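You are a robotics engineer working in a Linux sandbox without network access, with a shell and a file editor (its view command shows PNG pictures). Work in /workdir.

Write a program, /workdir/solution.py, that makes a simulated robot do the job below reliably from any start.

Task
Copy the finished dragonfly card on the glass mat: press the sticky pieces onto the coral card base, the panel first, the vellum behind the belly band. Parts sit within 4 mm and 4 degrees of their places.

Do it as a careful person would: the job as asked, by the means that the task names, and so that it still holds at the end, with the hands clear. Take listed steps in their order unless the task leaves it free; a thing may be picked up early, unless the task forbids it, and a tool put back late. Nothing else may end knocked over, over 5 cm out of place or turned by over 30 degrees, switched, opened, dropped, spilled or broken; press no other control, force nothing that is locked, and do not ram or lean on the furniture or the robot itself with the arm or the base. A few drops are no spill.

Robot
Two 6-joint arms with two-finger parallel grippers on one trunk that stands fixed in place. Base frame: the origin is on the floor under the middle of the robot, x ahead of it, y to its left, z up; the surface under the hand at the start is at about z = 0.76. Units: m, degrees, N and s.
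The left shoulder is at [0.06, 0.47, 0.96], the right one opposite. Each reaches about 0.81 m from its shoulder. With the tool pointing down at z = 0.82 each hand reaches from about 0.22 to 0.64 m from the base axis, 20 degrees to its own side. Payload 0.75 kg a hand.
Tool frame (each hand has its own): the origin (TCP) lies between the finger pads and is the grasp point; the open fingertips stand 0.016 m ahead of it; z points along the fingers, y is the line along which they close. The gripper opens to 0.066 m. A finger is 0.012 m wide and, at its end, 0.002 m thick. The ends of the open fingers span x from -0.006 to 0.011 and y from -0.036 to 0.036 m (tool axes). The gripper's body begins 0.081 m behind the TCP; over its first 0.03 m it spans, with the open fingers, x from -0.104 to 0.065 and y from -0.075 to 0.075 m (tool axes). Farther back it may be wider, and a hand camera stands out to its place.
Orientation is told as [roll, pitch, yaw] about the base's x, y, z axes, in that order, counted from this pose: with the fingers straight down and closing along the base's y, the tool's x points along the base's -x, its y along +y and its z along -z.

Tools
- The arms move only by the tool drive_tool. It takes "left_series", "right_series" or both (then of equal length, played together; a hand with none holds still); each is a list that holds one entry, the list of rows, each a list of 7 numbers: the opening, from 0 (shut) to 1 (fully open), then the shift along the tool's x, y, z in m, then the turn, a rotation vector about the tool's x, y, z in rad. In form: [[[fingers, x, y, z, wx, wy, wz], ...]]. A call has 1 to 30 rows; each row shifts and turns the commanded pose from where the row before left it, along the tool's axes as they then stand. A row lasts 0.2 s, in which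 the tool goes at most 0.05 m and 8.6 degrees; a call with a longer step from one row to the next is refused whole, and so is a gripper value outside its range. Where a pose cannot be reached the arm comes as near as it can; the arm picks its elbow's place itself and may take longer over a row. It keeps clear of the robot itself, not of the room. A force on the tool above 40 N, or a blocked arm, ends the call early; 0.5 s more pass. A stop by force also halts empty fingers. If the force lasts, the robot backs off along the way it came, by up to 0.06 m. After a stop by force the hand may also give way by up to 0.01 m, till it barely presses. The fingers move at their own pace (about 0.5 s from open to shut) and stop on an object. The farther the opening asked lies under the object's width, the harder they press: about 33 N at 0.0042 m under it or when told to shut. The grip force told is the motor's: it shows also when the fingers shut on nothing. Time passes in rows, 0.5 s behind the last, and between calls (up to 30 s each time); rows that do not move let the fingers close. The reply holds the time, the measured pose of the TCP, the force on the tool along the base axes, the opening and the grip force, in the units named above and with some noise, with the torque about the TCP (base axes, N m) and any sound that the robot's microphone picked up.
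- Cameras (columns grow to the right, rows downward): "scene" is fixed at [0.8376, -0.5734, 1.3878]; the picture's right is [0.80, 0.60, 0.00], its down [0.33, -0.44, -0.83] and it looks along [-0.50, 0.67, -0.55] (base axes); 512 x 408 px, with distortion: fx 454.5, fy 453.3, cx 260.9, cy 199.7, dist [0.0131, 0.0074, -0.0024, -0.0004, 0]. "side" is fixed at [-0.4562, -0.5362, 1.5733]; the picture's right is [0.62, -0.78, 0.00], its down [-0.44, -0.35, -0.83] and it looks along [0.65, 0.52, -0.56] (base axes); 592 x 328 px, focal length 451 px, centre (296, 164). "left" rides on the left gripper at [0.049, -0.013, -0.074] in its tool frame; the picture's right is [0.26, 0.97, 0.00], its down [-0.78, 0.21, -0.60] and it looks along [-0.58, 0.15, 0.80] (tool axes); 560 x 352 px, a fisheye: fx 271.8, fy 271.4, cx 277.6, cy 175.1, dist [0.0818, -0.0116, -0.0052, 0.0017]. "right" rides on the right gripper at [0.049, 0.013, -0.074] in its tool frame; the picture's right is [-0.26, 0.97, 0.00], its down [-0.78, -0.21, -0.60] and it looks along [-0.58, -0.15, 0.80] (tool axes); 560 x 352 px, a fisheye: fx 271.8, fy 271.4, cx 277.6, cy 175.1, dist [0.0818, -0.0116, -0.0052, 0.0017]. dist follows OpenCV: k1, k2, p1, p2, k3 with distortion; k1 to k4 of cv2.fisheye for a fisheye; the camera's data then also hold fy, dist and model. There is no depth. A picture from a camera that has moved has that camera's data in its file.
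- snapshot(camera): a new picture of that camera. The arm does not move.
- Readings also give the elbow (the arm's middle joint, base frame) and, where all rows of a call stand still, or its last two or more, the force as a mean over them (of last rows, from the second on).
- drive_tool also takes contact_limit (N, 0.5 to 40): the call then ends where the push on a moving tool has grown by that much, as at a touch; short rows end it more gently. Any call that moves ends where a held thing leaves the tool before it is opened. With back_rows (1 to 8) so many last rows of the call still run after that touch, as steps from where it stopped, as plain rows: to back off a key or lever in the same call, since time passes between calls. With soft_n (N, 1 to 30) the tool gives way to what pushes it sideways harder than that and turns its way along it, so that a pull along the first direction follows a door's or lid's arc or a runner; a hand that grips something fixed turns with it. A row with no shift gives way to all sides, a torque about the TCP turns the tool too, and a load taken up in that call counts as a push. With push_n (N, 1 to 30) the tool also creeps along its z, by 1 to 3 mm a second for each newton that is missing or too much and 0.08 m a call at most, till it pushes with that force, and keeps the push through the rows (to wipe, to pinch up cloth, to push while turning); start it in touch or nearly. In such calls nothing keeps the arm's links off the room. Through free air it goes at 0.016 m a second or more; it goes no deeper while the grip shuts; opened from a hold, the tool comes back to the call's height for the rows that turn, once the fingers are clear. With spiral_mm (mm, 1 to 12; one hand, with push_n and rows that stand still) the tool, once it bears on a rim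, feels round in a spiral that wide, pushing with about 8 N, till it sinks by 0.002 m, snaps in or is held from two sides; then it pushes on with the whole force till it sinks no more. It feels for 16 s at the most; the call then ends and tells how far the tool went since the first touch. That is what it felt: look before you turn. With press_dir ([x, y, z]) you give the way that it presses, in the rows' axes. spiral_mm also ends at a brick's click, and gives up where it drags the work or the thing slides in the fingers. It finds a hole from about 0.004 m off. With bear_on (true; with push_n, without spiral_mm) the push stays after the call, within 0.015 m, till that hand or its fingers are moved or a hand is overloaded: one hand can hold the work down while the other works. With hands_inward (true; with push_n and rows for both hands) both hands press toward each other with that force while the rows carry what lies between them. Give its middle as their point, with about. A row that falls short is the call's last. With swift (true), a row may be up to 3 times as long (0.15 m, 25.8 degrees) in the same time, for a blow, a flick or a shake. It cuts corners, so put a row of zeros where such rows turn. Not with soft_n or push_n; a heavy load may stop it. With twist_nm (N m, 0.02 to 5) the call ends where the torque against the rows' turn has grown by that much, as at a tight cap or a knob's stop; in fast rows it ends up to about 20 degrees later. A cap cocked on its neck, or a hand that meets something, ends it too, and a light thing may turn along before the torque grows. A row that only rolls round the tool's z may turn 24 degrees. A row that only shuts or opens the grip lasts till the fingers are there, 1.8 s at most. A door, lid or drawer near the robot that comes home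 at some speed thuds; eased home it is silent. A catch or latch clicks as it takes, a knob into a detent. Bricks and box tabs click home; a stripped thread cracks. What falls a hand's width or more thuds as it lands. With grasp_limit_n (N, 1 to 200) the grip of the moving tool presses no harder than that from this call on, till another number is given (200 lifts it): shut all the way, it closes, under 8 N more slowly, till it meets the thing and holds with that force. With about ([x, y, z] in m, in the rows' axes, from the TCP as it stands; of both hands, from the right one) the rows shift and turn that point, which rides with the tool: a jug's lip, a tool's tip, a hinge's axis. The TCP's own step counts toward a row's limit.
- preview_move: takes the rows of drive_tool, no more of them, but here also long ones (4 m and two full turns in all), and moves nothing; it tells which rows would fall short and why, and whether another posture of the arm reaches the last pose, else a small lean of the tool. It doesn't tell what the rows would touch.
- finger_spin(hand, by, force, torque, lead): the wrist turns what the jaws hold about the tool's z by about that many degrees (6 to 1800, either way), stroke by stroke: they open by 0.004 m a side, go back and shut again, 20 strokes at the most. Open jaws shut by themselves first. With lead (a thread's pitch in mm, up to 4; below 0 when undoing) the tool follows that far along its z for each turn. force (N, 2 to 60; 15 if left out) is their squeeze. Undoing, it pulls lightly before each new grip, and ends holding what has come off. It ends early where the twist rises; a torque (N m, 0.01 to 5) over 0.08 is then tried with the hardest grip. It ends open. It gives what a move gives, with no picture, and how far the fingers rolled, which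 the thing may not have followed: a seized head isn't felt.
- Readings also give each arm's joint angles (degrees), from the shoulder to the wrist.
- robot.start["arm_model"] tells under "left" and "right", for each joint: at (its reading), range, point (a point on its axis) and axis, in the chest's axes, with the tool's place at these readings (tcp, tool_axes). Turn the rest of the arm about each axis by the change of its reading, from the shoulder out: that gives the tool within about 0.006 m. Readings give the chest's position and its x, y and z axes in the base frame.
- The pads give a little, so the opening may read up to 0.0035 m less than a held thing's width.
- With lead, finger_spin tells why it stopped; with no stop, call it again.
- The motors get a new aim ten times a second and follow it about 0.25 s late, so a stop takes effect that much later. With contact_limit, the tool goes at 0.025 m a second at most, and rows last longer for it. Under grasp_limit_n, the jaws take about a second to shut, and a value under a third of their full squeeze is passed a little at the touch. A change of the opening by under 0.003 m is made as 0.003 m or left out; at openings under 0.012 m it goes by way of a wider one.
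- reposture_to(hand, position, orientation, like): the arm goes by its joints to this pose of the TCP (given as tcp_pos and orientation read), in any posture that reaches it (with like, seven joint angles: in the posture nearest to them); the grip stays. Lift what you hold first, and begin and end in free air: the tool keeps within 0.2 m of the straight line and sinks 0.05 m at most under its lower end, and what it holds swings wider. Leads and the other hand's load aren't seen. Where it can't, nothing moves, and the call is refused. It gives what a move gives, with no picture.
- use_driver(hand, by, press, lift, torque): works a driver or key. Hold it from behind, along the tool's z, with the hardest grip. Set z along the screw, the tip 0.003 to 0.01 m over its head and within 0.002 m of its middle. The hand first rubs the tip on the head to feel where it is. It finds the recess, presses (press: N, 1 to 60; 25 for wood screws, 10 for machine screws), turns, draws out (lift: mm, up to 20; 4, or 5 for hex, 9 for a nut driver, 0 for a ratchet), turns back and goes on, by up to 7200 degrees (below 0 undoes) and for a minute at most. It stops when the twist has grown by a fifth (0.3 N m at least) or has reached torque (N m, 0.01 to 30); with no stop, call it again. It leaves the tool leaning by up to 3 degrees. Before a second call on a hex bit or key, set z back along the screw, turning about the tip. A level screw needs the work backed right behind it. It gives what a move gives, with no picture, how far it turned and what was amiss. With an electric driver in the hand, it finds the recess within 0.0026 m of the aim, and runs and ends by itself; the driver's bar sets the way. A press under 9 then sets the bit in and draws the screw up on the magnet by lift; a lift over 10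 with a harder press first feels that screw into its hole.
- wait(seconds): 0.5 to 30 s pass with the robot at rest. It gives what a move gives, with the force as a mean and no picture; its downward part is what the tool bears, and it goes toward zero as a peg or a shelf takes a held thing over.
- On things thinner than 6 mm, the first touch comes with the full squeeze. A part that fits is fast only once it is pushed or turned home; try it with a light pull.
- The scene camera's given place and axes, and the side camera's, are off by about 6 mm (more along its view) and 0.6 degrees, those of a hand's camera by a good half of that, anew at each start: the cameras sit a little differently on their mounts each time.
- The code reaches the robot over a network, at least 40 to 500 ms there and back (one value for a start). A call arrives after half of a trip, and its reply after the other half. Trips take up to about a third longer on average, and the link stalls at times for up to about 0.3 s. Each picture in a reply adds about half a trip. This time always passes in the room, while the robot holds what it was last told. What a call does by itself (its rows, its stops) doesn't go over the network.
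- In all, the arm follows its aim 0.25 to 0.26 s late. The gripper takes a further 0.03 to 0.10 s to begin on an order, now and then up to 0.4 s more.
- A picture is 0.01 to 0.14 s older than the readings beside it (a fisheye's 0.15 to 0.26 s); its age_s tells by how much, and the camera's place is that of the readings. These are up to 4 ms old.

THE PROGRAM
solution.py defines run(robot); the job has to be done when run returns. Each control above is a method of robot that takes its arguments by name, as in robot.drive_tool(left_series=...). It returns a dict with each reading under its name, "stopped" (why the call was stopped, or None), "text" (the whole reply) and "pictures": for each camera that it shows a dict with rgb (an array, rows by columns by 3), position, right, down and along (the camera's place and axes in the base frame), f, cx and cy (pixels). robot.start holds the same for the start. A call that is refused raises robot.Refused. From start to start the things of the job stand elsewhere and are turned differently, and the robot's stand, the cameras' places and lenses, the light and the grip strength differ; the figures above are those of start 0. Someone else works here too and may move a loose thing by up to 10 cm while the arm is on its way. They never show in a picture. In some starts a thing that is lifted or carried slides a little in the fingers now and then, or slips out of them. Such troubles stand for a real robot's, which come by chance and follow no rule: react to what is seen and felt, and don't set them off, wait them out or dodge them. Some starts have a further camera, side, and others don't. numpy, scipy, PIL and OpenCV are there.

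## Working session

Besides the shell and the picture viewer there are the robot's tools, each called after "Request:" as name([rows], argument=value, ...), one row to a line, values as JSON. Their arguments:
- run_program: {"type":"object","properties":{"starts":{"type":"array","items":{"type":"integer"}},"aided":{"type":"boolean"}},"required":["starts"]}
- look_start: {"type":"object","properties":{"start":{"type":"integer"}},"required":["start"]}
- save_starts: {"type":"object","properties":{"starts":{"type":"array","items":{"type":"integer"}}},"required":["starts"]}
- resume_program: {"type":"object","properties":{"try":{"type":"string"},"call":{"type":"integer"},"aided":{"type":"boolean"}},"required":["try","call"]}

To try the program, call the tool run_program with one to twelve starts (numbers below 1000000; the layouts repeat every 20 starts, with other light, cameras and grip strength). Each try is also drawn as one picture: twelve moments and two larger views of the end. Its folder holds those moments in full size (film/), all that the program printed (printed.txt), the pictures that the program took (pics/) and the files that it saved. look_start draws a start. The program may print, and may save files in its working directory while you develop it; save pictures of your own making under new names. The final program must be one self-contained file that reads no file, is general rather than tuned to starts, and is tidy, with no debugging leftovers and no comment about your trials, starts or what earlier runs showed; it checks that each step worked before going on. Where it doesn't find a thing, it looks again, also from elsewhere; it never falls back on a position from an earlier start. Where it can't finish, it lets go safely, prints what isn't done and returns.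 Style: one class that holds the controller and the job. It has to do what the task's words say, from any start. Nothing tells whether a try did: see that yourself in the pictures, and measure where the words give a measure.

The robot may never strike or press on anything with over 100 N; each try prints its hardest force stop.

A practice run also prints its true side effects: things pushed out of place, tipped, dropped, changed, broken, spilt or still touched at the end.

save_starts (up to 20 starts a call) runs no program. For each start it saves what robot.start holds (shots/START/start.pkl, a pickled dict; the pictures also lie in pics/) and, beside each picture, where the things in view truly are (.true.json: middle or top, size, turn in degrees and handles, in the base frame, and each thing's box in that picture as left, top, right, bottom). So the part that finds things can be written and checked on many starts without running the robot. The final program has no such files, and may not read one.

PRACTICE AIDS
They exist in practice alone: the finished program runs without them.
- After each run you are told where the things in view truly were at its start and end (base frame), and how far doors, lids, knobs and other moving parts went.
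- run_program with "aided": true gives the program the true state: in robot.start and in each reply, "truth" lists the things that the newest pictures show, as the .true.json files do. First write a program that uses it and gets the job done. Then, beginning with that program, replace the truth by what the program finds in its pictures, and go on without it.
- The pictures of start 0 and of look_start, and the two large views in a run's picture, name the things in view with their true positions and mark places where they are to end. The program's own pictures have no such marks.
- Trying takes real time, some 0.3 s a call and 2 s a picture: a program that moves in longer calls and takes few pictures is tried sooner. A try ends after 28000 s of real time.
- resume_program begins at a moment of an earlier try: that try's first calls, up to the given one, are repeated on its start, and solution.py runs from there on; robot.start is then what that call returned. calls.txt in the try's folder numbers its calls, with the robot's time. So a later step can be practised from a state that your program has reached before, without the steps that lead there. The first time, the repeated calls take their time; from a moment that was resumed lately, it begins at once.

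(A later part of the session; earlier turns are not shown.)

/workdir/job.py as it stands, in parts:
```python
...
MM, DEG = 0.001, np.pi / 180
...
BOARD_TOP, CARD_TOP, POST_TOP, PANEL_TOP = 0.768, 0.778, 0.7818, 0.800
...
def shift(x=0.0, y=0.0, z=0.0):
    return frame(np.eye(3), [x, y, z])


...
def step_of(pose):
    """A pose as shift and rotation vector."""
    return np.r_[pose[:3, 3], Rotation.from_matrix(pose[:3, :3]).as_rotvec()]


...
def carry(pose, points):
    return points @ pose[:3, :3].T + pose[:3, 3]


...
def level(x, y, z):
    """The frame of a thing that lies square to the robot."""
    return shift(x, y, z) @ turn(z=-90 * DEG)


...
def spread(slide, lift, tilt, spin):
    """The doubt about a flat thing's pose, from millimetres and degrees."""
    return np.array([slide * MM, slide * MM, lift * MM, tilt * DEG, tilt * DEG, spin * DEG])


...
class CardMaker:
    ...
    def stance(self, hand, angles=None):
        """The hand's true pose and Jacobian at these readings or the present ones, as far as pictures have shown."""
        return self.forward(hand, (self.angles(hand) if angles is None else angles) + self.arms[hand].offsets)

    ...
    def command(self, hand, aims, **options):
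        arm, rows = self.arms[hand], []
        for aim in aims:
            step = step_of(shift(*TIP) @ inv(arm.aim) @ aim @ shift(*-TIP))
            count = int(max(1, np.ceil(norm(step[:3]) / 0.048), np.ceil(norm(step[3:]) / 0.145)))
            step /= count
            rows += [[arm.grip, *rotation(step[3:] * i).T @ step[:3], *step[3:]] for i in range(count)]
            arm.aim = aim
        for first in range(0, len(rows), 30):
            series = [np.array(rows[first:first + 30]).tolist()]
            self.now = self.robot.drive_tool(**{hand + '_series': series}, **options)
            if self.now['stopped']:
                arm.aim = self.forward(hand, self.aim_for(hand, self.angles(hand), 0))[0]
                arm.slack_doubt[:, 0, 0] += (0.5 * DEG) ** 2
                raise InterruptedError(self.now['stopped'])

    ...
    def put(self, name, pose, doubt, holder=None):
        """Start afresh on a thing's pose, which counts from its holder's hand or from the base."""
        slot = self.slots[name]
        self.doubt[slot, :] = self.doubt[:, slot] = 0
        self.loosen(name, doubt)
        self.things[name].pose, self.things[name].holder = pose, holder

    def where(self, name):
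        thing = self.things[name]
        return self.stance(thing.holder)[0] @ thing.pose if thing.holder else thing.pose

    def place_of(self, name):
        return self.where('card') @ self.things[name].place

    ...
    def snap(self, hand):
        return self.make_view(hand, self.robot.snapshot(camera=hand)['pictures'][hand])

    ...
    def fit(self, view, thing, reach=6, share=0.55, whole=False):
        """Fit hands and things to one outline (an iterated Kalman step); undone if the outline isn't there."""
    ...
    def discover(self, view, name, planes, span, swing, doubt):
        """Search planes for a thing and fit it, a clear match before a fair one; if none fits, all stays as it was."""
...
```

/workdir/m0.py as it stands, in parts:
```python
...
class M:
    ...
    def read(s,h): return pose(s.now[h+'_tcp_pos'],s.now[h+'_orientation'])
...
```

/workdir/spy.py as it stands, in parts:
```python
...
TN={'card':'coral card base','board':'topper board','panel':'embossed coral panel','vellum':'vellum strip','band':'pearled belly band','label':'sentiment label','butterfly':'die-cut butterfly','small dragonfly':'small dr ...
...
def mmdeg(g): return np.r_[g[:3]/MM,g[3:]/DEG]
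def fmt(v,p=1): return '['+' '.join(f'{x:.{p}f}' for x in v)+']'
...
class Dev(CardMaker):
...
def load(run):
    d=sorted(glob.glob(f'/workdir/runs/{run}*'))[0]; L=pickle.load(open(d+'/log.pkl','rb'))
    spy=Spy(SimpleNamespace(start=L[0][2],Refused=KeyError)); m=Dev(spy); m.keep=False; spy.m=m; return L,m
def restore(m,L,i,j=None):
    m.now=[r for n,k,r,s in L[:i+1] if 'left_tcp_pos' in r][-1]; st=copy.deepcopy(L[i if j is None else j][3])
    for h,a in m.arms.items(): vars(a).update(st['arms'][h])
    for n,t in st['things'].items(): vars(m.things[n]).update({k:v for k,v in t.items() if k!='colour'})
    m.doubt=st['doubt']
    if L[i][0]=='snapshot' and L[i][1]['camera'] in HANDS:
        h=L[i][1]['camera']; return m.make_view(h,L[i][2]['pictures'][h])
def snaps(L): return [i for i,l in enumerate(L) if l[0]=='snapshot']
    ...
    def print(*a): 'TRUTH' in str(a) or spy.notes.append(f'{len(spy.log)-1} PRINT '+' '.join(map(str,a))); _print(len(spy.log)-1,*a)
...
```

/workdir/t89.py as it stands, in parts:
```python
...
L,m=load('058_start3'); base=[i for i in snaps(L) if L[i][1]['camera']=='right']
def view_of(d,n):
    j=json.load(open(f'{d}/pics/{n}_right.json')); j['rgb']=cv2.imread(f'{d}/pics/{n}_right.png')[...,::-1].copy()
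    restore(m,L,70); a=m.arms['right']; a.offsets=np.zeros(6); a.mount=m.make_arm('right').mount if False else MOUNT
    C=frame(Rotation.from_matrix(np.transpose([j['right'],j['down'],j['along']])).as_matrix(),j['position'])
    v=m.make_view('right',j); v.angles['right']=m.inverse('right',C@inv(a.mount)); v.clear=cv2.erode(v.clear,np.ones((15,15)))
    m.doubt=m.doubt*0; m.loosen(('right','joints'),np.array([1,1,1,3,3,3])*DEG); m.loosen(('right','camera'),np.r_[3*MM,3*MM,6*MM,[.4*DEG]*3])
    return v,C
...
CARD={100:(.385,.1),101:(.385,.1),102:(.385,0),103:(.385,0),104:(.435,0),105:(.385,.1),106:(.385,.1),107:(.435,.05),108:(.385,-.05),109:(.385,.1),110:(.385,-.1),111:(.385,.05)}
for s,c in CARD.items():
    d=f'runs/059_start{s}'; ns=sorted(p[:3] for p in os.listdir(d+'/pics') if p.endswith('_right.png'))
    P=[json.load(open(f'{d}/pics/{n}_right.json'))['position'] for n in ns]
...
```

View /workdir/v/a.png

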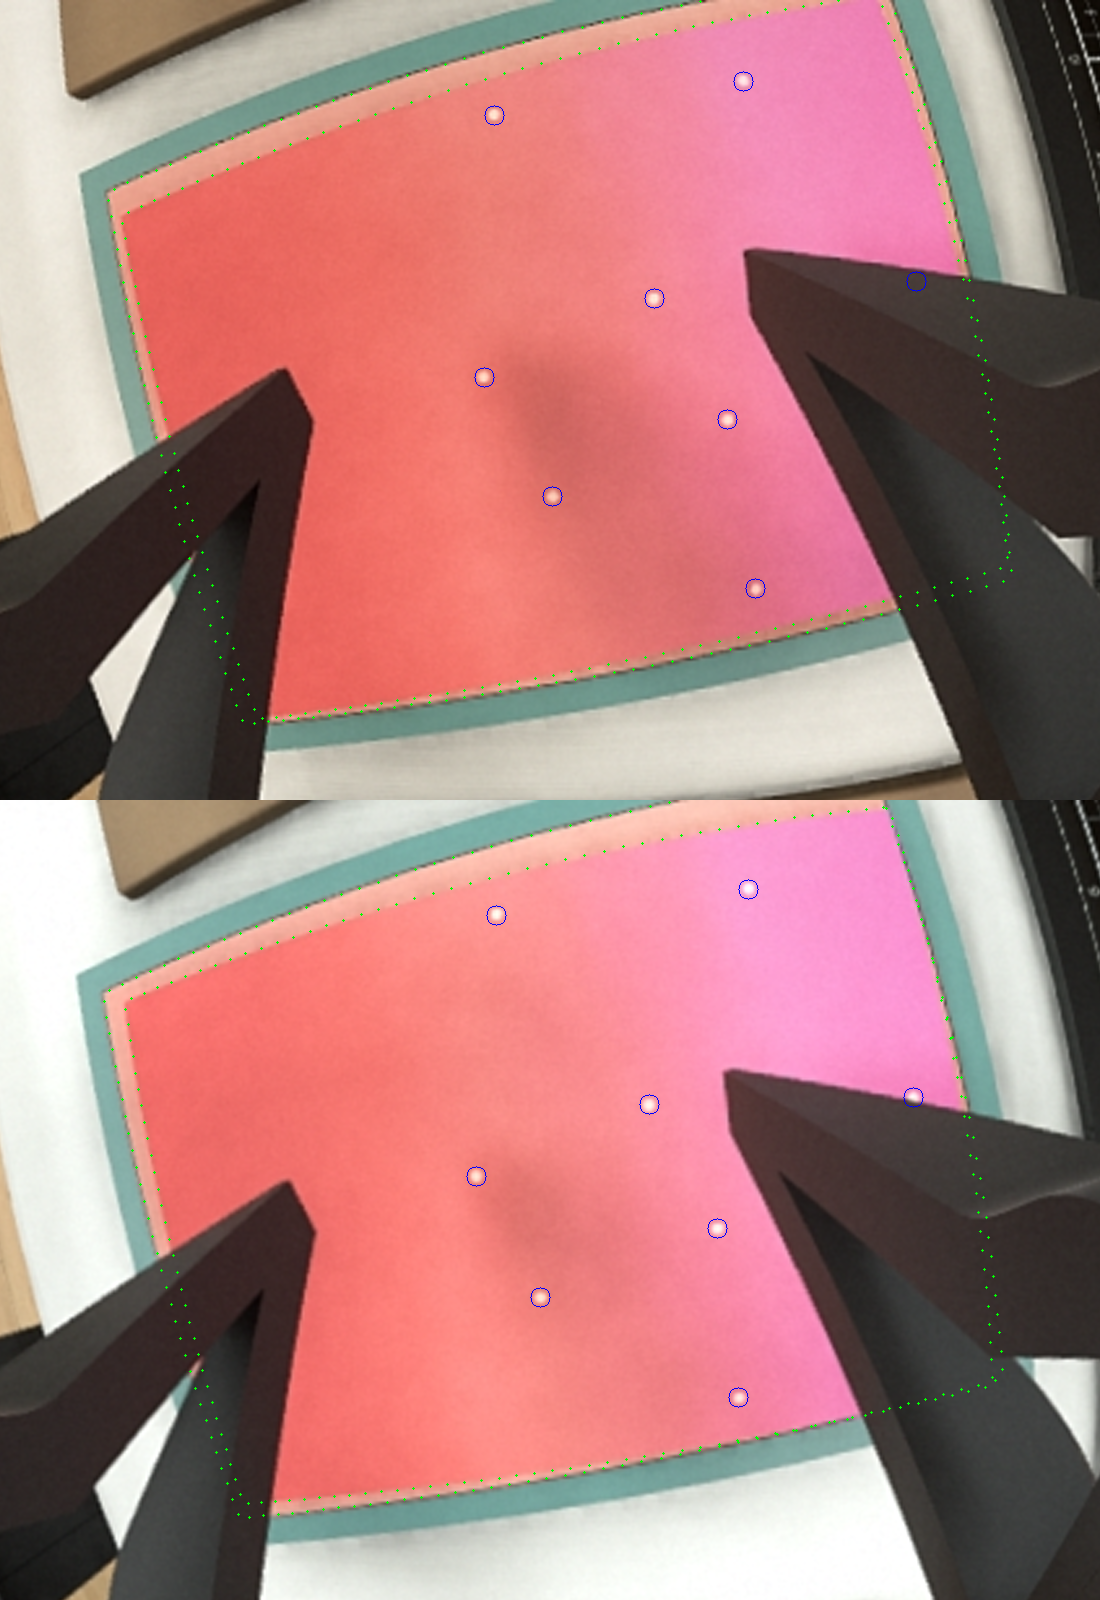

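```bash
cd /workdir && cat > t91.py <<'EOF'
src=open('t89.py').read(); exec(src[:src.index('for s,c in')])
for s in map(int,sys.argv[1:]):
    c=CARD[s]; d=f'runs/059_start{s}'; ns=sorted(p[:3] for p in os.listdir(d+'/pics') if p.endswith('_right.png')); out=[]
    calls=[l.split()[0] for l in open(d+'/calls.txt') if 'snapshot' in l]; allp=sorted(p[:-4] for p in os.listdir(d+'/pics') if p.endswith('.png') and p[:3]!='000')
    for n in ns[6:]:
        P=json.load(open(f'{d}/pics/{n}_right.json'))['position']
        if P[2]>.96 or abs(P[1]-c[1])>.07: continue
        v,C=view_of(d,n)
        m.put('card',level(*c,CARD_TOP),spread(1,.1,.05,1))
        if not (m.discover(v,'card',[level(*c,CARD_TOP)],(.04,.04),8*DEG,spread(10,.1,.05,3))): continue
        m.put('panel',m.place_of('panel')@shift(3*MM),spread(3,.1,.05,1.5)); ok=m.fit(v,m.things['panel'],9,.3)
        if ok: out.append(f"{n}/c{calls[allp.index(n+'_right')]} {m.last:.1f}{fmt(mmdeg(step_of(inv(m.place_of('panel'))@m.where('panel')))[[0,1,5]])}")
    print(s,*out)
EOF
python t91.py 100 101 103 104
```

```text
100 083/c63 1.0[1.9 1.3 0.8] 126/c99 1.0[1.9 1.4 0.7] 152/c121 0.5[1.7 1.0 0.6] 154/c123 0.8[1.1 -0.7 -0.0] 167/c134 1.0[4.3 0.1 0.2] 218/c180 1.0[4.3 0.1 0.1] 248/c208 1.3[4.3 0.0 0.2] 290/c247 1.0[4.3 -0.1 0.1] 309/c264 0.8[4.3 -0.1 -0.1] 311/c266 0.5[4.1 0.1 -0.4] 322/c277 1.0[4.5 -0.2 -0.0] 342/c295 1.0[4.5 -0.2 0.0] 373/c325 1.0[4.6 0.8 0.1] 390/c341 1.2[4.6 0.6 0.2] 472/c419 0.9[4.1 0.7 0.2] 492/c438 0.9[4.3 0.5 0.2]
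101 095/c72 1.0[2.7 2.0 -1.5] 144/c113 1.0[2.7 1.9 -1.6] 190/c153 1.0[3.3 1.3 -1.4] 251/c209 1.0[3.2 1.3 -1.4] 269/c226 0.8[3.0 1.3 -1.5] 282/c238 0.5[3.1 1.6 -1.5] 295/c250 1.0[3.3 1.3 -1.4] 340/c292 1.0[3.3 1.3 -1.4] 354/c305 0.5[3.2 1.4 -1.5] 356/c307 0.8[3.3 1.2 -1.5] 369/c319 1.0[3.3 1.4 -1.5] 382/c332 1.0[3.3 1.4 -1.4] 424/c372 1.0[3.3 1.4 -1.5] 439/c386 1.0[3.3 1.4 -1.5] 474/c419 0.9[3.5 1.5 -1.4] 488/c433 1.0[3.5 1.6 -1.4] 523/c466 0.7[3.4 1.5 -1.0] 539/c482 0.9[3.4 1.5 -1.3]
103 086/c66 1.0[1.9 0.3 0.1] 126/c99 1.0[1.9 0.3 0.1] 154/c123 0.8[1.5 0.3 -0.1] 165/c133 1.0[1.7 0.2 0.1] 231/c192 1.2[1.7 0.2 0.2] 250/c210 0.8[1.6 0.2 0.1] 263/c222 1.0[1.7 0.3 0.1] 304/c260 1.0[1.7 0.2 0.1] 320/c275 0.6[1.3 -0.2 -0.3] 322/c277 0.5[1.6 0.4 -0.0] 335/c289 0.8[1.8 0.3 0.1] 354/c307 0.8[1.8 0.3 0.2] 383/c335 1.2[1.7 0.2 0.1] 397/c348 1.0[1.8 0.4 -0.0] 432/c381 1.0[1.9 0.3 0.1] 466/c414 0.6[2.3 0.7 0.5] 481/c428 1.0[1.9 0.3 0.2] 496/c443 0.9[2.0 0.2 0.2]
104 086/c65 1.0[1.7 -0.9 -0.6] 136/c106 1.0[1.7 -0.8 -0.6] 158/c125 0.5[1.5 -0.9 -0.5] 172/c138 1.0[1.5 -1.1 -0.6] 225/c186 1.0[1.6 -1.2 -0.6] 241/c200 0.5[1.5 -0.8 -0.5] 256/c214 1.0[1.5 -1.2 -0.6] 299/c254 1.0[1.5 -1.1 -0.6] 316/c270 0.8[1.6 -1.0 -0.6] 318/c272 0.5[1.3 -0.9 -0.9] 330/c283 1.0[1.6 -1.1 -0.6] 347/c299 1.0[1.5 -1.1 -0.6] 463/c409 0.6[2.1 -0.9 -0.2] 477/c423 1.0[1.9 -1.0 -0.4] 491/c436 1.0[1.9 -1.0 -0.4]
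```

```bash
cd /workdir && python - <<'EOF'
import cv2,numpy as np,json
ims=[]
for run,ns in (('059_start100',[152,154,167]),('059_start103',[152,154,165])):
  for n in ns:
    im=cv2.imread(f'/workdir/runs/{run}/pics/{n:03d}_right.png'); cv2.putText(im,str(n),(5,22),0,.7,(0,255,255),2); ims.append(im)
    j=json.load(open(f'/workdir/runs/{run}/pics/{n:03d}_right.json')); print(n,j['position'],j['along'])
cv2.imwrite('/workdir/v/a.png',np.vstack([np.hstack(ims[:3]),np.hstack(ims[3:])]))
EOF
sed -n 119,136p runs/059_start100/calls.txt | tr '\n' ';' | sed 's/drive_tool/d/g'; echo
cat > t92.py <<'EOF'
exec(open('job.py').read()); exec(open('spy.py').read())
import os
for d in sorted(glob.glob('runs/05[78]_*')):
    L,m=load(os.path.basename(d)); N=open(d+'/notes.txt').read().split('\n')
    a=[int(l.split()[0]) for l in N if ' lay vellum' in l][-1]; b=[int(l.split()[0]) for l in N if ' find_topper vellum' in l][-1]
    S=[i for i in snaps(L) if a<i<=b]; out=[]
    for i in range(S[-1]+1,b-1):
        if 'right_tcp_pos' not in L[i][2]: continue
        restore(m,L,i); T=m.stance('right')[0]; tips=carry(T,np.outer([-1,1],[0,.0135,0]))
        out.append(f"{(tips[:,2].min()-.78)*1e3:.1f}/{(T[1,3]-m.where('card')[1,3])*1e3:.0f}")
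    def tr(i):
        t={x['name']:np.array(x['centre']) for x in L[i][2]['truth']}; return ((t[TN['panel']]-t[TN['card']])[:2]*1e3).round().astype(int).tolist(), int(t[TN['card']][1]*1e3)
    print(d[5:],' '.join(out),tr(S[-1]),tr([i for i in snaps(L) if i>b][0]),tr(snaps(L)[-1]) if TN['card'] in str(L[snaps(L)[-1]][2]['truth']) and TN['panel'] in str(L[snaps(L)[-1]][2]['truth']) else '')
EOF
python t92.py
```

```text
152 [0.365, 0.1174, 0.955] [-0.1917, -0.1097, -0.9753]
154 [0.3601, 0.0851, 0.9463] [-0.1871, -0.087, -0.9785]
167 [0.3611, 0.0925, 0.9211] [-0.1913, -0.0838, -0.9779]
152 [0.3466, 0.0222, 0.9601] [-0.1399, -0.1026, -0.9848]
154 [0.3489, -0.0077, 0.9427] [-0.1371, -0.0998, -0.9855]
165 [0.3515, -0.0019, 0.918] [-0.1339, -0.0994, -0.986]
119 266.1 s d;120 271.9 s d;121 272.1 s snapshot;122 276.1 s d;123 276.4 s snapshot;124 278.5 s d;125 280.2 s d;126 285.6 s d;127 287.4 s d;128 289.2 s d;129 290.4 s d;130 292.7 s d;131 294.9 s d;132 296.9 s d;133 298.0 s d;134 298.3 s snapshot;135 303.4 s d;136 305.4 s d;
057_start18 59.0/-9 56.9/-9 56.8/-10 56.4/-10 4.3/-27 2.2/-27 5.2/-26 3.6/-26 ([-1, -2], 0) ([0, -1], -1) ([0, -1], -2)
057_start23 57.0/-11 56.6/-10 4.2/-26 3.6/-26 ([0, -2], 0) ([0, -2], -1) ([0, -2], -1)
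057_start25 59.7/-9 57.5/-9 54.4/-10 55.6/-9 60.1/-9 55.4/-10 3.8/-25 ([-1, -1], 99) ([-1, -3], 99) ([-1, -2], 98)
057_start29 55.0/-11 58.7/-9 55.5/-10 56.7/-9 5.7/-24 3.1/-26 ([0, 0], 100) ([0, 1], 99) ([0, 1], 98)
057_start3 57.1/-9 4.8/-24 4.6/-25 4.4/-25 3.6/-25 ([1, -1], 0) ([1, -1], -1) ([1, -1], -2)
057_start47 58.9/-9 58.0/-8 54.3/-8 55.7/-8 57.0/-9 4.5/-26 ([1, 0], 49) ([1, 0], 49) ([2, 0], 48)
057_start48 57.5/-11 4.0/-26 3.8/-27 ([-1, -2], -50) ([-1, -2], -51) ([-1, -2], -52)
057_start49 57.6/-8 55.6/-9 57.0/-8 3.5/-23 3.4/-25 5.4/-24 5.0/-25 3.6/-25 ([1, -1], 100) ([0, -1], 99) ([1, -1], 98)
057_start50 54.9/-11 56.5/-10 4.8/-25 3.3/-26 ([0, -1], -101) ([0, -1], -101) ([0, -1], -102)
057_start51 56.9/-8 5.4/-23 5.0/-23 5.2/-23 4.0/-24 4.3/-24 3.4/-25 ([-2, -1], 49) ([-2, -1], 49) ([-1, -1], 48)
057_start52 55.6/-11 55.3/-10 58.6/-9 55.5/-10 56.6/-9 3.0/-26 ([-2, -1], -1) ([-1, -1], -1) ([-2, -1], -2)
057_start53 56.8/-9 5.9/-23 4.7/-24 3.7/-26 ([-1, -2], 0) ([-1, -1], -1) ([-1, -2], -2)
058_start3 55.7/-9 56.8/-10 4.7/-27 3.1/-27 3.6/-26 3.4/-27 4.4/-27 4.2/-27 3.5/-28 ([-1, -1], 0) ([-1, -1], 0) ([-1, 0], -2)
058_start49 59.1/-10 58.4/-11 54.2/-11 60.7/-9 57.5/-10 55.2/-11 3.8/-25 4.5/-26 4.3/-27 ([1, -1], 100) ([1, 0], 99) 
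058_start50 58.1/-10 55.7/-10 4.7/-25 4.3/-25 2.6/-27 4.2/-26 3.3/-26 ([-1, -1], -101) ([-1, -2], -101) ([-1, -1], -102)
058_start54 56.3/-11 57.1/-8 57.3/-9 57.1/-10 3.7/-26 ([1, 0], -1) ([1, -1], -1) ([1, -1], -2)
058_start55 55.9/-11 56.9/-8 56.8/-9 5.6/-26 2.0/-26 2.5/-25 4.9/-25 5.0/-25 4.2/-26 ([0, -2], 99) ([1, -2], 99) ([1, -2], 98)
058_start56 56.3/-11 4.1/-26 3.4/-27 ([0, -1], -1) ([1, -1], -1) ([1, -1], -2)
058_start57 56.4/-9 0.7/-24 5.1/-24 5.0/-24 4.7/-25 2.2/-26 4.1/-24 ([1, -1], 99) ([1, -1], 99) ([2, -1], 98)
058_start58 4.1/-26 3.6/-27 ([-1, 0], -1) ([-1, -1], -1) ([-1, 0], -2)
058_start59 58.8/-10 55.8/-10 54.3/-10 56.0/-9 5.0/-25 4.1/-25 ([0, -1], 100) ([0, -1], 99) ([0, -1], 98)
058_start61 57.4/-10 55.2/-10 55.8/-10 4.1/-26 ([0, -1], 99) ([0, -1], 99) ([1, -1], 98)
058_start62 57.0/-9 3.4/-24 4.6/-24 4.0/-25 4.1/-25 3.6/-25 4.3/-24 3.2/-26 ([1, 0], -1) ([1, 0], -1) ([0, -1], -2)
058_start63 57.5/-11 54.7/-11 56.9/-10 4.3/-26 4.9/-25 2.3/-27 3.9/-26 3.9/-26 3.9/-27 ([0, -1], 0) ([0, -1], -1) ([0, -1], -2)
```

View /workdir/v/a.png

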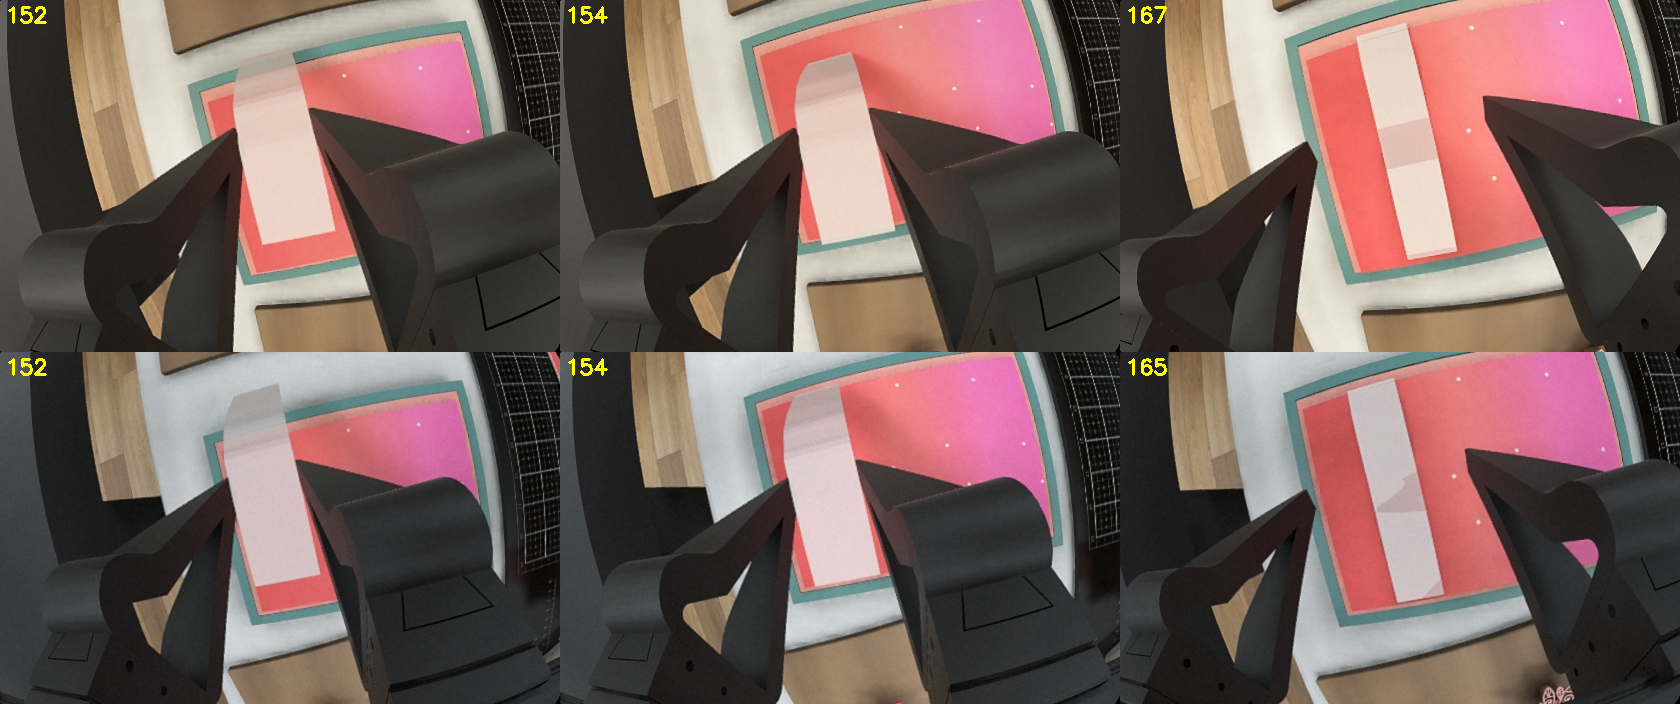

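```bash
cd /workdir; ls runs | head -48 | tr '\n' ' '; echo; grep -il "bond\|shear\|tug\|pull\|drag" e*.py dev*.py | tr '\n' ' '; echo; for f in $(grep -il "bond\|shear\|tug\|pull\|drag" e*.py); do echo "== $f"; grep -i -n "bond\|shear\|tug\|pull\|drag" $f | grep -vi dragonfly | head -4 | cut -c1-200; done
```

```text
002_start1 003_start0 004_start0 005_start0 006_start0 007_start0 008_start0 009_start0 010_start0 011_start0 012_start0 013_start0 014_start0 015_start0 016_start0 017_start0 018_start0 019_start0 020_start0 021_start0 022_start0 023_start0 024_start0 025_start0 026_start0 027_start0 028_start0 029_start0 030_start0 031_start0 032_start0 033_start0 034_start0 035_start0 035_start20 035_start40 035_start60 036_start1 036_start10 036_start18 036_start4 036_start7 036_start8 037_start0 037_start7 038_start0 039_start0 040_start0 
e12.py e13.py e22.py e23.py dev.py dev5.py 
== e12.py
== e13.py
== e22.py
== e23.py
```

```bash
cd /workdir && for r in $(ls runs | head -34); do n=$(wc -l < runs/$r/calls.txt); echo "$r calls=$n  $(tail -1 runs/$r/solution.py | cut -c1-60 | tr -d '\n') || $(grep -c '' runs/$r/printed.txt) lines"; done | cut -c1-130; for i in 24 25 26 27 28 29 30 31 32 33 34 35; do echo "== e$i $(wc -l < e$i.py) $(grep -n -i 'press\|lift\|push' e$i.py | head -2 | cut -c1-140 | tr '\n' '|')"; done
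```

```text
002_start1 calls=   ||  lines
003_start0 calls=11      d.dump() || 35 lines
004_start0 calls=29      d.dump() || 16 lines
005_start0 calls=106      d.dump() || 84 lines
006_start0 calls=130          pass || 10 lines
007_start0 calls=10      finally: m.dump() || 12 lines
008_start0 calls=45      finally: m.dump() || 21 lines
009_start0 calls=101      finally: pickle.dump(out,open('st.pkl','wb')) || 0 lines
010_start0 calls=88      finally: spy.dump() || 41 lines
011_start0 calls=237      finally: spy.dump() || 19 lines
012_start0 calls=68      finally: spy.dump() || 16 lines
013_start0 calls=72      finally: spy.dump() || 23 lines
014_start0 calls=54      finally: spy.dump() || 20 lines
015_start0 calls=61      finally: spy.dump() || 23 lines
016_start0 calls=62      finally: spy.dump() || 23 lines
017_start0 calls=60      finally: spy.dump() || 22 lines
018_start0 calls=131      finally: spy.dump() || 58 lines
019_start0 calls=321      finally: spy.dump() || 102 lines
020_start0 calls=209      finally: spy.dump() || 74 lines
021_start0 calls=161      finally: spy.dump() || 34 lines
022_start0 calls=27      finally: spy.dump() || 10 lines
023_start0 calls=172      finally: spy.dump() || 37 lines
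024_start0 calls=199      finally: spy.dump() || 53 lines
025_start0 calls=184      finally: spy.dump() || 32 lines
026_start0 calls=117      finally: spy.dump() || 17 lines
027_start0 calls=302      finally: spy.dump() || 58 lines
028_start0 calls=369      finally: spy.dump() || 65 lines
029_start0 calls=382      finally: spy.dump() || 9 lines
030_start0 calls=379      finally: spy.dump() || 14 lines
031_start0 calls=408      finally: spy.dump() || 22 lines
032_start0 calls=164      finally: spy.dump() || 24 lines
033_start0 calls=58      finally: spy.dump(); print(len(spy.log),'calls',m.now['t || 3 lines
034_start0 calls=254      finally: spy.dump(); print(len(spy.log),'calls',m.now['t || 10 lines
035_start0 calls=31      finally: spy.dump() || 13 lines
== e24 18 15:            if F: push(m,l,F,hold=8)|
== e25 23 
== e26 29 
== e27 20 
== e28 9 
== e29 15 
== e30 10 
== e31 9 
== e32 11 
== e33 14 
== e34 18 
== e35 15 bash: runs/002_start1/calls.txt: No such file or directory
tail: cannot open 'runs/002_start1/solution.py' for reading: No such file or directory
grep: runs/002_start1/printed.txt: No such file or directory
```

```bash
cd /workdir && cat e24.py | cut -c1-220; echo ----; cat e25.py | cut -c1-220; echo ----; for r in 024 025 026; do echo "== $r"; tail -22 runs/${r}_start0/solution.py | grep -c .; cut -c1-170 runs/${r}_start0/printed.txt | tail -24; done
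```

```text
def run(robot):
    spy,m=resume(robot,'030',350); h='right'; l='left'
    try:
        T=m.tool(h)
        def test(tag):
            m.line(h,shift(z=8*MM)@T,1*MM); m.snap(h); c=tr(spy,'card'); print(tag,c,tr(spy,'panel'))
            if c[3][1]>.780: return True
            m.line(h,shift(z=2*MM)@T,1*MM); m.settle(h,shift(z=2*MM)@T,.7*MM,3); m.line(h,T,1*MM,free=False); m.snap(h); print('   back',tr(spy,'panel'))
        test('first')
        m.set_grip(l,0,5); C=m.where('card')
        m.travel(l,tipat(C@shift(-.09,.04,.12),36,180)); v=m.snap(l); print(m.fit(v,m.things['card'],9),m.last)
        for tag,P,F in (('indirect 10',C@shift(-.0306,.058,.006),10),('direct 0',C@shift(-.045,.02,.002),0),('direct 3',C@shift(-.045,.02,.002),3),('direct 10',C@shift(-.045,.02,.002),10)):
            G=lambda dz:tipat(P@shift(z=dz),36,180)
            m.line(l,G(.015)); v=m.snap(l); print(m.fit(v,m.things['card'],4),m.last); m.settle(l,G(.005)); m.line(l,G(-.002),2*MM,free=False); print(' touch',mmdeg(m.gap(G(0),m.tool(l)))[:3],m.now['left_ft_force'])
            if F: push(m,l,F,hold=8)
            m.line(l,G(.025),5*MM)
            if test(tag): break
    finally: spy.dump()
----
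def run(robot):
    spy=Spy(robot); m=CardMaker(spy); spy.m=m; h='right'; a=m.arms[h]
    try:
        resync(m,h,[.38,.0,.9],[0,30,-90]); m.travel(h,tool_pose([.385,.1,.85],[0,30,-90]))
        qa=m.inverse(h,a.aim,m.angles(h))
        def go(j,d,rows):
            nonlocal qa
            e=np.eye(6)[j]*d*DEG; m.command(h,[m.forward(h,qa+e*k)[0] for k in np.linspace(0,1,rows+1)[1:]]); qa=qa+e
        def rd(j): return np.degrees(qa-m.angles(h))[j]
        def waits(j,n=5):
            out=[rd(j)]
            for s in (.5,.5,1,2,4)[:n]: m.now=spy.wait(seconds=s); out.append(rd(j))
            return np.array(out)
        for j,f in ((0,.15),(1,1.4),(2,.35)):
            print('JOINT',j)
            for d,rows in ((1+2*f,6),(-1-2*f,6),(1+2*f,1),(-1-2*f,1)): go(j,d,rows); print(' ramp',d,rows,waits(j))
            go(j,1+2*f,6); x=rd(j); go(j,-f,2); print(' relax',round(x,2),waits(j)+f)
            go(j,1+2*f,6); q0=m.angles(h); out=[]
            for k in range(6): go(j,.1,1); out.append(np.degrees(m.angles(h)-q0)[j])
            print(' same way .1',np.array(out)); q0=m.angles(h); out=[]; s=max(.05,f/5)
            for k in range(16): go(j,-s,1); out.append(np.degrees(m.angles(h)-q0)[j])
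            print(' back by',s,np.array(out))
    finally: spy.dump()
----
== 024
22
10 5 5.1 [-3.73  0.37  0.21 -0.45] -5.4 0.0127
10 6 6.1 [-3.6   0.73  0.37 -0.37] -5.5 0.0127
10 7 5.8 [-3.71  0.66  0.29 -0.33] -6.2 0.0127
10 8 7.5 [-3.49  0.33  0.23 -0.24] -5.5 0.0127
10 9 11.0 [-3.48  0.02  0.1  -0.15] -5.6 0.0127
10 10 11.5 [-3.5  -0.03  0.41  0.11] -5.9 0.0127
[ 0.   -0.29 -0.09  0.41 -0.1  -0.  ]
 over True (56, 58, 156) True (56, 69, 113)
 down [-0.9  -0.9  -0.21 -0.25  0.12 -0.09]
 laid True (113, 113, 113) [ 1.04 -1.48  0.19 -0.    0.    0.17] ([0.432, 0.065, 0.781], -90.0, 0, [0.78, 0.782])
TRY True (137, 138, 148)
 down [-0.92  0.11 -0.33  0.12 -0.01 -0.14]
   -1.9 -0.53 0.0268 ([0.296, -0.128, 0.782], -95.0, 0, [0.782, 0.783]) ([0.371, -0.134, 0.771], -95.0, 0, [0.76, 0.782])
   2.6 0.21 0.0268 ([0.297, -0.127, 0.784], -95.0, 0, [0.782, 0.787]) ([0.371, -0.134, 0.771], -95.0, 0, [0.76, 0.782])
   8.3 -0.63 0.0268 ([0.299, -0.126, 0.787], -95.0, 11, [0.781, 0.793]) ([0.371, -0.134, 0.771], -95.0, 0, [0.76, 0.782])
   10.1 -1.01 0.0268 ([0.299, -0.126, 0.787], -96.0, 12, [0.78, 0.795]) ([0.371, -0.134, 0.771], -95.0, 0, [0.76, 0.782])
   13.4 -0.71 0.0268 ([0.299, -0.126, 0.789], -96.0, 15, [0.779, 0.798]) ([0.371, -0.134, 0.771], -95.0, 0, [0.76, 0.782])
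   16.9 0.07 0.0268 ([0.297, -0.125, 0.79], -95.0, 17, [0.778, 0.801]) ([0.371, -0.134, 0.771], -95.0, 0, [0.76, 0.782])
   20.2 -0.45 0.0268 ([0.298, -0.126, 0.791], -95.0, 20, [0.777, 0.805]) ([0.371, -0.134, 0.771], -95.0, 0, [0.76, 0.782])
   25.6 -0.41 0.0268 ([0.298, -0.126, 0.793], -95.0, 24, [0.776, 0.81]) ([0.371, -0.134, 0.771], -95.0, 0, [0.76, 0.782])
   30.1 -0.77 0.0268 ([0.297, -0.126, 0.795], -95.0, 27, [0.776, 0.815]) ([0.371, -0.134, 0.771], -95.0, 0, [0.76, 0.782])
   39.9 -0.84 0.0268 ([0.298, -0.126, 0.8], -96.0, 35, [0.775, 0.824]) ([0.371, -0.134, 0.771], -95.0, 0, [0.76, 0.782])
   51.3 -0.25 0.0268 ([0.298, -0.125, 0.806], -96.0, 43, [0.776, 0.836]) ([0.371, -0.134, 0.771], -95.0, 0, [0.76, 0.782])
[ 0.   -0.17 -0.07  0.26 -0.01 -0.  ]
== 025
22
 grip 0.0127 6.8 [-0.63  1.73  1.7   0.1  -0.14  0.06]
 lifted False (39, 70, 113) [ 407.57 -192.4   810.92    0.43    0.11  -95.7 ] 0.0127 ([0.403, -0.19, 0.81], -95.0, 0, [0.809, 0.812])
 board ([0.371, -0.134, 0.771], -95.0, 0, [0.76, 0.782])
 over True (61, 61, 156) True (69, 71, 113)
 down [-0.45 -0.   -0.81 -0.16  0.   -0.01]
 laid True (113, 113, 113) [ 0.28 -0.78  0.48 -0.01 -0.    0.08] ([0.433, 0.066, 0.781], -90.0, 0, [0.78, 0.782])
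 touch [ 0.91  1.15  0.51  0.3  -0.15  0.04] None
 push 10 [ 0.    2.87  0.93 -4.11  0.96  0.  ] moved [ 0.07 -0.03 -0.51 -1.28 -1.8   1.12] [-3.18, 1.35, 22.17]
pressed [True, False, True] ([0.385, 0.1, 0.777], -90.0) [(([0.386, 0.099, 0.779], -90.0), array([ 4.69, -2.29,  0.05])), (([0.433, 0.066, 0.781], -90.0), array([34.48, 4
[ 1.73  0.28  0.48  0.46 -0.4  -0.16]
label pushed [True, False, False] ([0.385, 0.1, 0.777], -90.0) [(([0.386, 0.099, 0.779], -90.0), array([ 4.76, -2.47,  0.14])), (([0.44, 0.065, 0.781], -90.0), array([34.
TRY 0 True (136, 137, 148)
   0 5 -0.8 0.0268 ([0.297, -0.127, 0.782], -95.0, 0, [0.782, 0.783]) (0, [0.76, 0.782])
   0 10 -1.1 0.0266 ([0.297, -0.127, 0.782], -95.0, 0, [0.781, 0.783]) (0, [0.76, 0.782])
   0 15 -0.2 0.026 ([0.297, -0.127, 0.782], -95.0, 0, [0.781, 0.783]) (0, [0.76, 0.782])
   3 15 1.3 0.0262 ([0.296, -0.129, 0.784], -95.0, 0, [0.783, 0.784]) (0, [0.76, 0.784])
   6 15 4.3 0.0262 ([0.297, -0.128, 0.787], -95.0, 1, [0.785, 0.788]) (1, [0.76, 0.787])
   10 15 7.8 0.0264 ([0.295, -0.129, 0.79], -95.0, 3, [0.789, 0.791]) (3, [0.76, 0.791])
TRY 0.015 True (119, 119, 148)
   3 0 0.9 0.0268 ([0.295, -0.129, 0.782], -95.0, 0, [0.781, 0.783]) (0, [0.76, 0.782])
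   6 0 5.2 0.0268 ([0.296, -0.13, 0.784], -95.0, 1, [0.779, 0.789]) (0, [0.76, 0.782])
   10 0 10.7 0.0268 ([0.298, -0.128, 0.784], -95.0, 1, [0.775, 0.793]) (0, [0.76, 0.782])
   15 0 15.2 0.0268 ([0.297, -0.131, 0.786], -95.0, 1, [0.775, 0.797]) (0, [0.76, 0.782])
   25 0 23.7 0.0268 ([0.295, -0.134, 0.792], -95.0, 1, [0.779, 0.806]) (0, [0.76, 0.782])
== 026
22
resumed; differs by [0. 0. 0.]
before ([0.386, 0.099, 0.779], -90.0, 0, [0.778, 0.78]) ([0.385, 0.1, 0.777], -90.0, 0, [0.776, 0.778])
0.062 [63.22  4.51  1.16] [-12.6, -16.4, 5.6] ([0.386, 0.1, 0.779], -90.0, 0, [0.777, 0.78]) ([0.386, 0.101, 0.777], -90.0, 0, [0.776, 0.777])
0.058 [58.54  8.97  2.53] [-11.5, -15.4, 4.8] ([0.387, 0.101, 0.779], -90.0, 0, [0.777, 0.78]) ([0.386, 0.102, 0.777], -90.0, 0, [0.776, 0.777])
0.054 [53.92 12.01  2.98] [-10.3, -12.5, 3.4] ([0.387, 0.101, 0.779], -90.0, 0, [0.777, 0.78]) ([0.386, 0.102, 0.777], -90.0, 0, [0.776, 0.777])
TRY 0.014 True (117, 117, 148)
   10 792.8 0.0268 ([0.297, -0.127, 0.788], -95.0, 31, [0.782, 0.795]) (0, [0.76, 0.782])
   25 807.5 0.0268 ([0.298, -0.129, 0.792], -95.0, 18, [0.775, 0.81]) (0, [0.76, 0.782])
   35 817.4 0.0268 ([0.297, -0.132, 0.798], -95.0, 18, [0.777, 0.82]) (0, [0.76, 0.782])
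   45 827.0 0.0268 ([0.296, -0.133, 0.808], -95.0, 19, [0.786, 0.83]) (0, [0.76, 0.782])
   60 843.0 0.0268 ([0.295, -0.133, 0.824], -95.0, 19, [0.802, 0.845]) (0, [0.76, 0.782])
   d45 825.7 0.0268 ([0.341, 0.094, 0.806], -90.0, 19, [0.785, 0.828]) (0, [0.76, 0.782])
   d30 810.3 0.0268 ([0.341, 0.098, 0.796], -90.0, 19, [0.78, 0.813]) (0, [0.76, 0.782])
   d20 800.3 0.0268 ([0.341, 0.1, 0.791], -90.0, 19, [0.78, 0.803]) (0, [0.76, 0.782])
   d13 792.1 0.0268 ([0.342, 0.101, 0.787], -90.0, 19, [0.78, 0.795]) (0, [0.76, 0.782])
   d8 788.9 0.0268 ([0.341, 0.102, 0.786], -90.0, 19, [0.78, 0.791]) (0, [0.76, 0.782])
   end 813.9 0.0397 ([0.341, 0.101, 0.781], -90.0, 1, [0.78, 0.782]) (0, [0.76, 0.782])
```

```bash
cd /workdir && for r in 029 030 031; do echo "== $r"; tail -16 runs/${r}_start0/solution.py | grep -A20 "^def run" | cut -c1-200; cut -c1-190 runs/${r}_start0/printed.txt; done
```

```text
== 029
def run(robot):
    spy,m=resume(robot,'028',349); h='right'
    try:
        m.line(h,shift(z=.03)@m.tool(h))
        n='vellum'; m.put(n,m.where('card')@shift(0,-.044,.0025),FLAT*.1)
        m.set_grip(h,.06); G=lambda dz:tipat(flat(m.where(n))@shift(0,-.004,dz))
        m.line(h,G(.03)); m.line(h,G(.012)); v=m.snap(h); print(m.fit(v,m.things['card'],4),m.last); m.settle(h,G(.008)); m.line(h,G(-.003),2*MM,free=False)
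        print(m.set_grip(h,0,10)); m.snap(h)
        m.line(h,shift(z=.16)@m.tool(h),8*MM); T=m.tool(h); B=shift(*T[:3,3])@turn(z=-90*DEG)
        for a in (0,20,35,50,60,70):
            m.line(h,B@turn(y=a*DEG)@inv(B)@T,8*MM); m.snap(h); spy.snapshot(camera='scene'); print(a,[tr(spy,k) and tr(spy,k)[:3] for k in ('card','label','band','small dragonfly','butterfly')])
    finally: spy.dump()
resumed; differs by [-0.  0.  0.]
True (67, 71, 156)
0.0268
0 [([0.385, 0.1, 0.777], -90.0, 0), ([0.439, 0.059, 0.938], -90.0, 1), ([0.347, 0.098, 0.937], -91.0, 1), ([0.401, 0.061, 0.938], -90.0, 1), ([0.449, 0.123, 0.939], -81.0, 1)]
20 [([0.385, 0.1, 0.777], -90.0, 0), ([0.434, 0.071, 0.921], -89.0, 21), ([0.341, 0.105, 0.936], -89.0, 21), ([0.396, 0.072, 0.923], -89.0, 21), ([0.444, 0.132, 0.945], -79.0, 21)]
35 [([0.385, 0.1, 0.777], -90.0, 0), ([0.432, 0.08, 0.924], -89.0, 36), ([0.339, 0.109, 0.947], -89.0, 36), ([0.394, 0.08, 0.927], -89.0, 36), ([0.441, 0.132, 0.964], -77.0, 36)]
50 [([0.385, 0.1, 0.777], -90.0, 0), ([0.429, 0.086, 0.92], -89.0, 51), ([0.336, 0.108, 0.951], -89.0, 51), ([0.391, 0.086, 0.923], -89.0, 51), ([0.439, 0.127, 0.971], -75.0, 51)]
60 [([0.385, 0.1, 0.777], -90.0, 0), ([0.431, 0.089, 0.913], -90.0, 60), ([0.339, 0.106, 0.948], -90.0, 60), ([0.394, 0.088, 0.916], -90.0, 60), ([0.442, 0.12, 0.97], -72.0, 60)]
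70 [([0.385, 0.1, 0.777], -90.0, 0), ([0.434, 0.098, 0.921], -89.0, 71), ([0.341, 0.108, 0.957], -89.0, 71), ([0.396, 0.097, 0.923], -88.0, 71), ([0.443, 0.118, 0.983], -62.0, 71)]
== 030
def run(robot):
    spy,m=resume(robot,'028',340); h='right'
    try:
        m.line(h,shift(z=.03)@m.tool(h))
        n='vellum'; m.put(n,m.where('card')@shift(0,-.044,.0025),FLAT*.1)
        m.set_grip(h,.06); G=lambda dz:tipat(flat(m.where(n))@shift(0,-.004,dz))
        m.line(h,G(.03)); m.line(h,G(.012)); v=m.snap(h); print(m.fit(v,m.things['card'],4),m.last); m.settle(h,G(.008)); m.line(h,G(-.003),2*MM,free=False)
        print(m.set_grip(h,0,10)); m.snap(h); T=m.tool(h)
        for z in (3,6,9,13,20):
            m.line(h,shift(z=z*MM)@T,1*MM); m.snap(h); print(z,tr(spy,'card'),tr(spy,'panel'))
        m.line(h,shift(z=.2)@m.tool(h),8*MM); T=m.tool(h); B=shift(*T[:3,3])@turn(z=-90*DEG)
        for a in (0,25,45,60,75,90):
            m.line(h,B@turn(y=a*DEG)@inv(B)@T,8*MM); m.snap(h); spy.snapshot(camera='scene'); print(a,[tr(spy,k) and tr(spy,k)[:3] for k in ('label','band','small dragonfly','butterfly')])
    finally: spy.dump()
resumed; differs by [-0.  0.  0.]
True (65, 69, 156)
0.0268
3 ([0.385, 0.1, 0.777], -90.0, 0, [0.776, 0.778]) ([0.386, 0.098, 0.779], -89.0, 0, [0.778, 0.781])
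6 ([0.385, 0.1, 0.777], -90.0, 0, [0.776, 0.778]) ([0.387, 0.101, 0.787], -90.0, 1, [0.784, 0.79])
9 ([0.385, 0.1, 0.777], -90.0, 0, [0.776, 0.778]) ([0.386, 0.099, 0.787], -90.0, 0, [0.785, 0.789])
13 ([0.385, 0.1, 0.777], -90.0, 0, [0.776, 0.778]) ([0.386, 0.1, 0.793], -89.0, 1, [0.79, 0.795])
20 ([0.385, 0.1, 0.777], -90.0, 0, [0.776, 0.778]) ([0.386, 0.102, 0.801], -89.0, 1, [0.798, 0.804])
0 [([0.431, 0.069, 1.001], -89.0, 1), ([0.338, 0.107, 1.001], -90.0, 1), ([0.393, 0.071, 1.002], -89.0, 1), ([0.44, 0.136, 1.003], -80.0, 1)]
25 [([0.431, 0.078, 0.994], -89.0, 26), ([0.337, 0.111, 1.01], -89.0, 26), ([0.393, 0.079, 0.996], -88.0, 26), ([0.44, 0.134, 1.023], -78.0, 26)]
45 [([0.433, 0.088, 0.985], -88.0, 46), ([0.34, 0.114, 1.012], -89.0, 46), ([0.395, 0.088, 0.987], -88.0, 46), ([0.443, -0.028, 0.77], -160.0, 180)]
60 [([0.433, 0.094, 0.984], -87.0, 61), ([0.34, 0.113, 1.016], -88.0, 61), ([0.395, 0.095, 0.986], -87.0, 61), ([0.443, -0.028, 0.77], -160.0, 180)]
75 [([0.432, 0.104, 0.984], -86.0, 76), ([0.339, 0.113, 1.02], -88.0, 76), ([0.394, 0.103, 0.986], -85.0, 76), ([0.443, -0.028, 0.77], -160.0, 180)]
90 [([0.432, 0.111, 0.988], 39.0, 91), ([0.338, 0.11, 1.025], 53.0, 91), ([0.394, 0.11, 0.99], 35.0, 91), ([0.443, -0.028, 0.77], -160.0, 180)]
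== 031
resumed; differs by [-0.  0.  0.]
first ([0.386, 0.101, 0.785], -90.0, 2, [0.782, 0.788]) ([0.387, 0.1, 0.787], -90.0, 2, [0.784, 0.79])
True (62, 100, 156)
False (19, 65, 156)
 touch [ 0.62  0.39 -0.87] [-5.0, 3.2, 3.5]
 push 10 [ 0.    2.22  0.7  -4.44 -0.36 -0.  ] moved [-3.38  4.53 -8.81  1.89 -0.55 -1.7 ] [4.25, -4.18, 18.2]
indirect 10 ([0.389, 0.101, 0.777], -89.0, 0, [0.776, 0.779]) ([0.39, 0.1, 0.779], -89.0, 0, [0.778, 0.781])
   back ([0.39, 0.1, 0.779], -89.0, 0, [0.777, 0.781])
False (2, 50, 156)
 touch [ 0.72  0.07 -1.86] [-5.3, 3.6, 4.7]
direct 0 ([0.389, 0.101, 0.777], -89.0, 0, [0.776, 0.779]) ([0.39, 0.1, 0.779], -89.0, 0, [0.778, 0.781])
   back ([0.39, 0.1, 0.779], -89.0, 0, [0.778, 0.781])
False (2, 50, 156)
 touch [-1.54  1.03 -3.01] [-0.9, 0.0, 4.4]
 push 3 [ 0.    0.61  0.19 -1.19 -0.19 -0.  ] moved [-2.16  2.87 -6.28  0.71  0.19 -0.58] [3.9, -3.1, 5.69]
direct 3 ([0.389, 0.101, 0.777], -89.0, 0, [0.776, 0.779]) ([0.39, 0.1, 0.779], -89.0, 0, [0.778, 0.781])
   back ([0.39, 0.1, 0.779], -89.0, 0, [0.777, 0.781])
False (1, 50, 156)
 touch [-0.23  0.59 -1.61] [2.8, -0.5, 3.7]
 push 10 [ 0.    2.04  0.64 -3.99 -0.64 -0.  ] moved [-3.01  3.12 -7.74  1.35 -0.51 -1.76] [2.57, -5.05, 16.74]
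direct 10 ([0.389, 0.101, 0.777], -89.0, 0, [0.776, 0.779]) ([0.39, 0.101, 0.779], -89.0, 0, [0.778, 0.781])
   back ([0.39, 0.101, 0.779], -89.0, 0, [0.777, 0.781])
```

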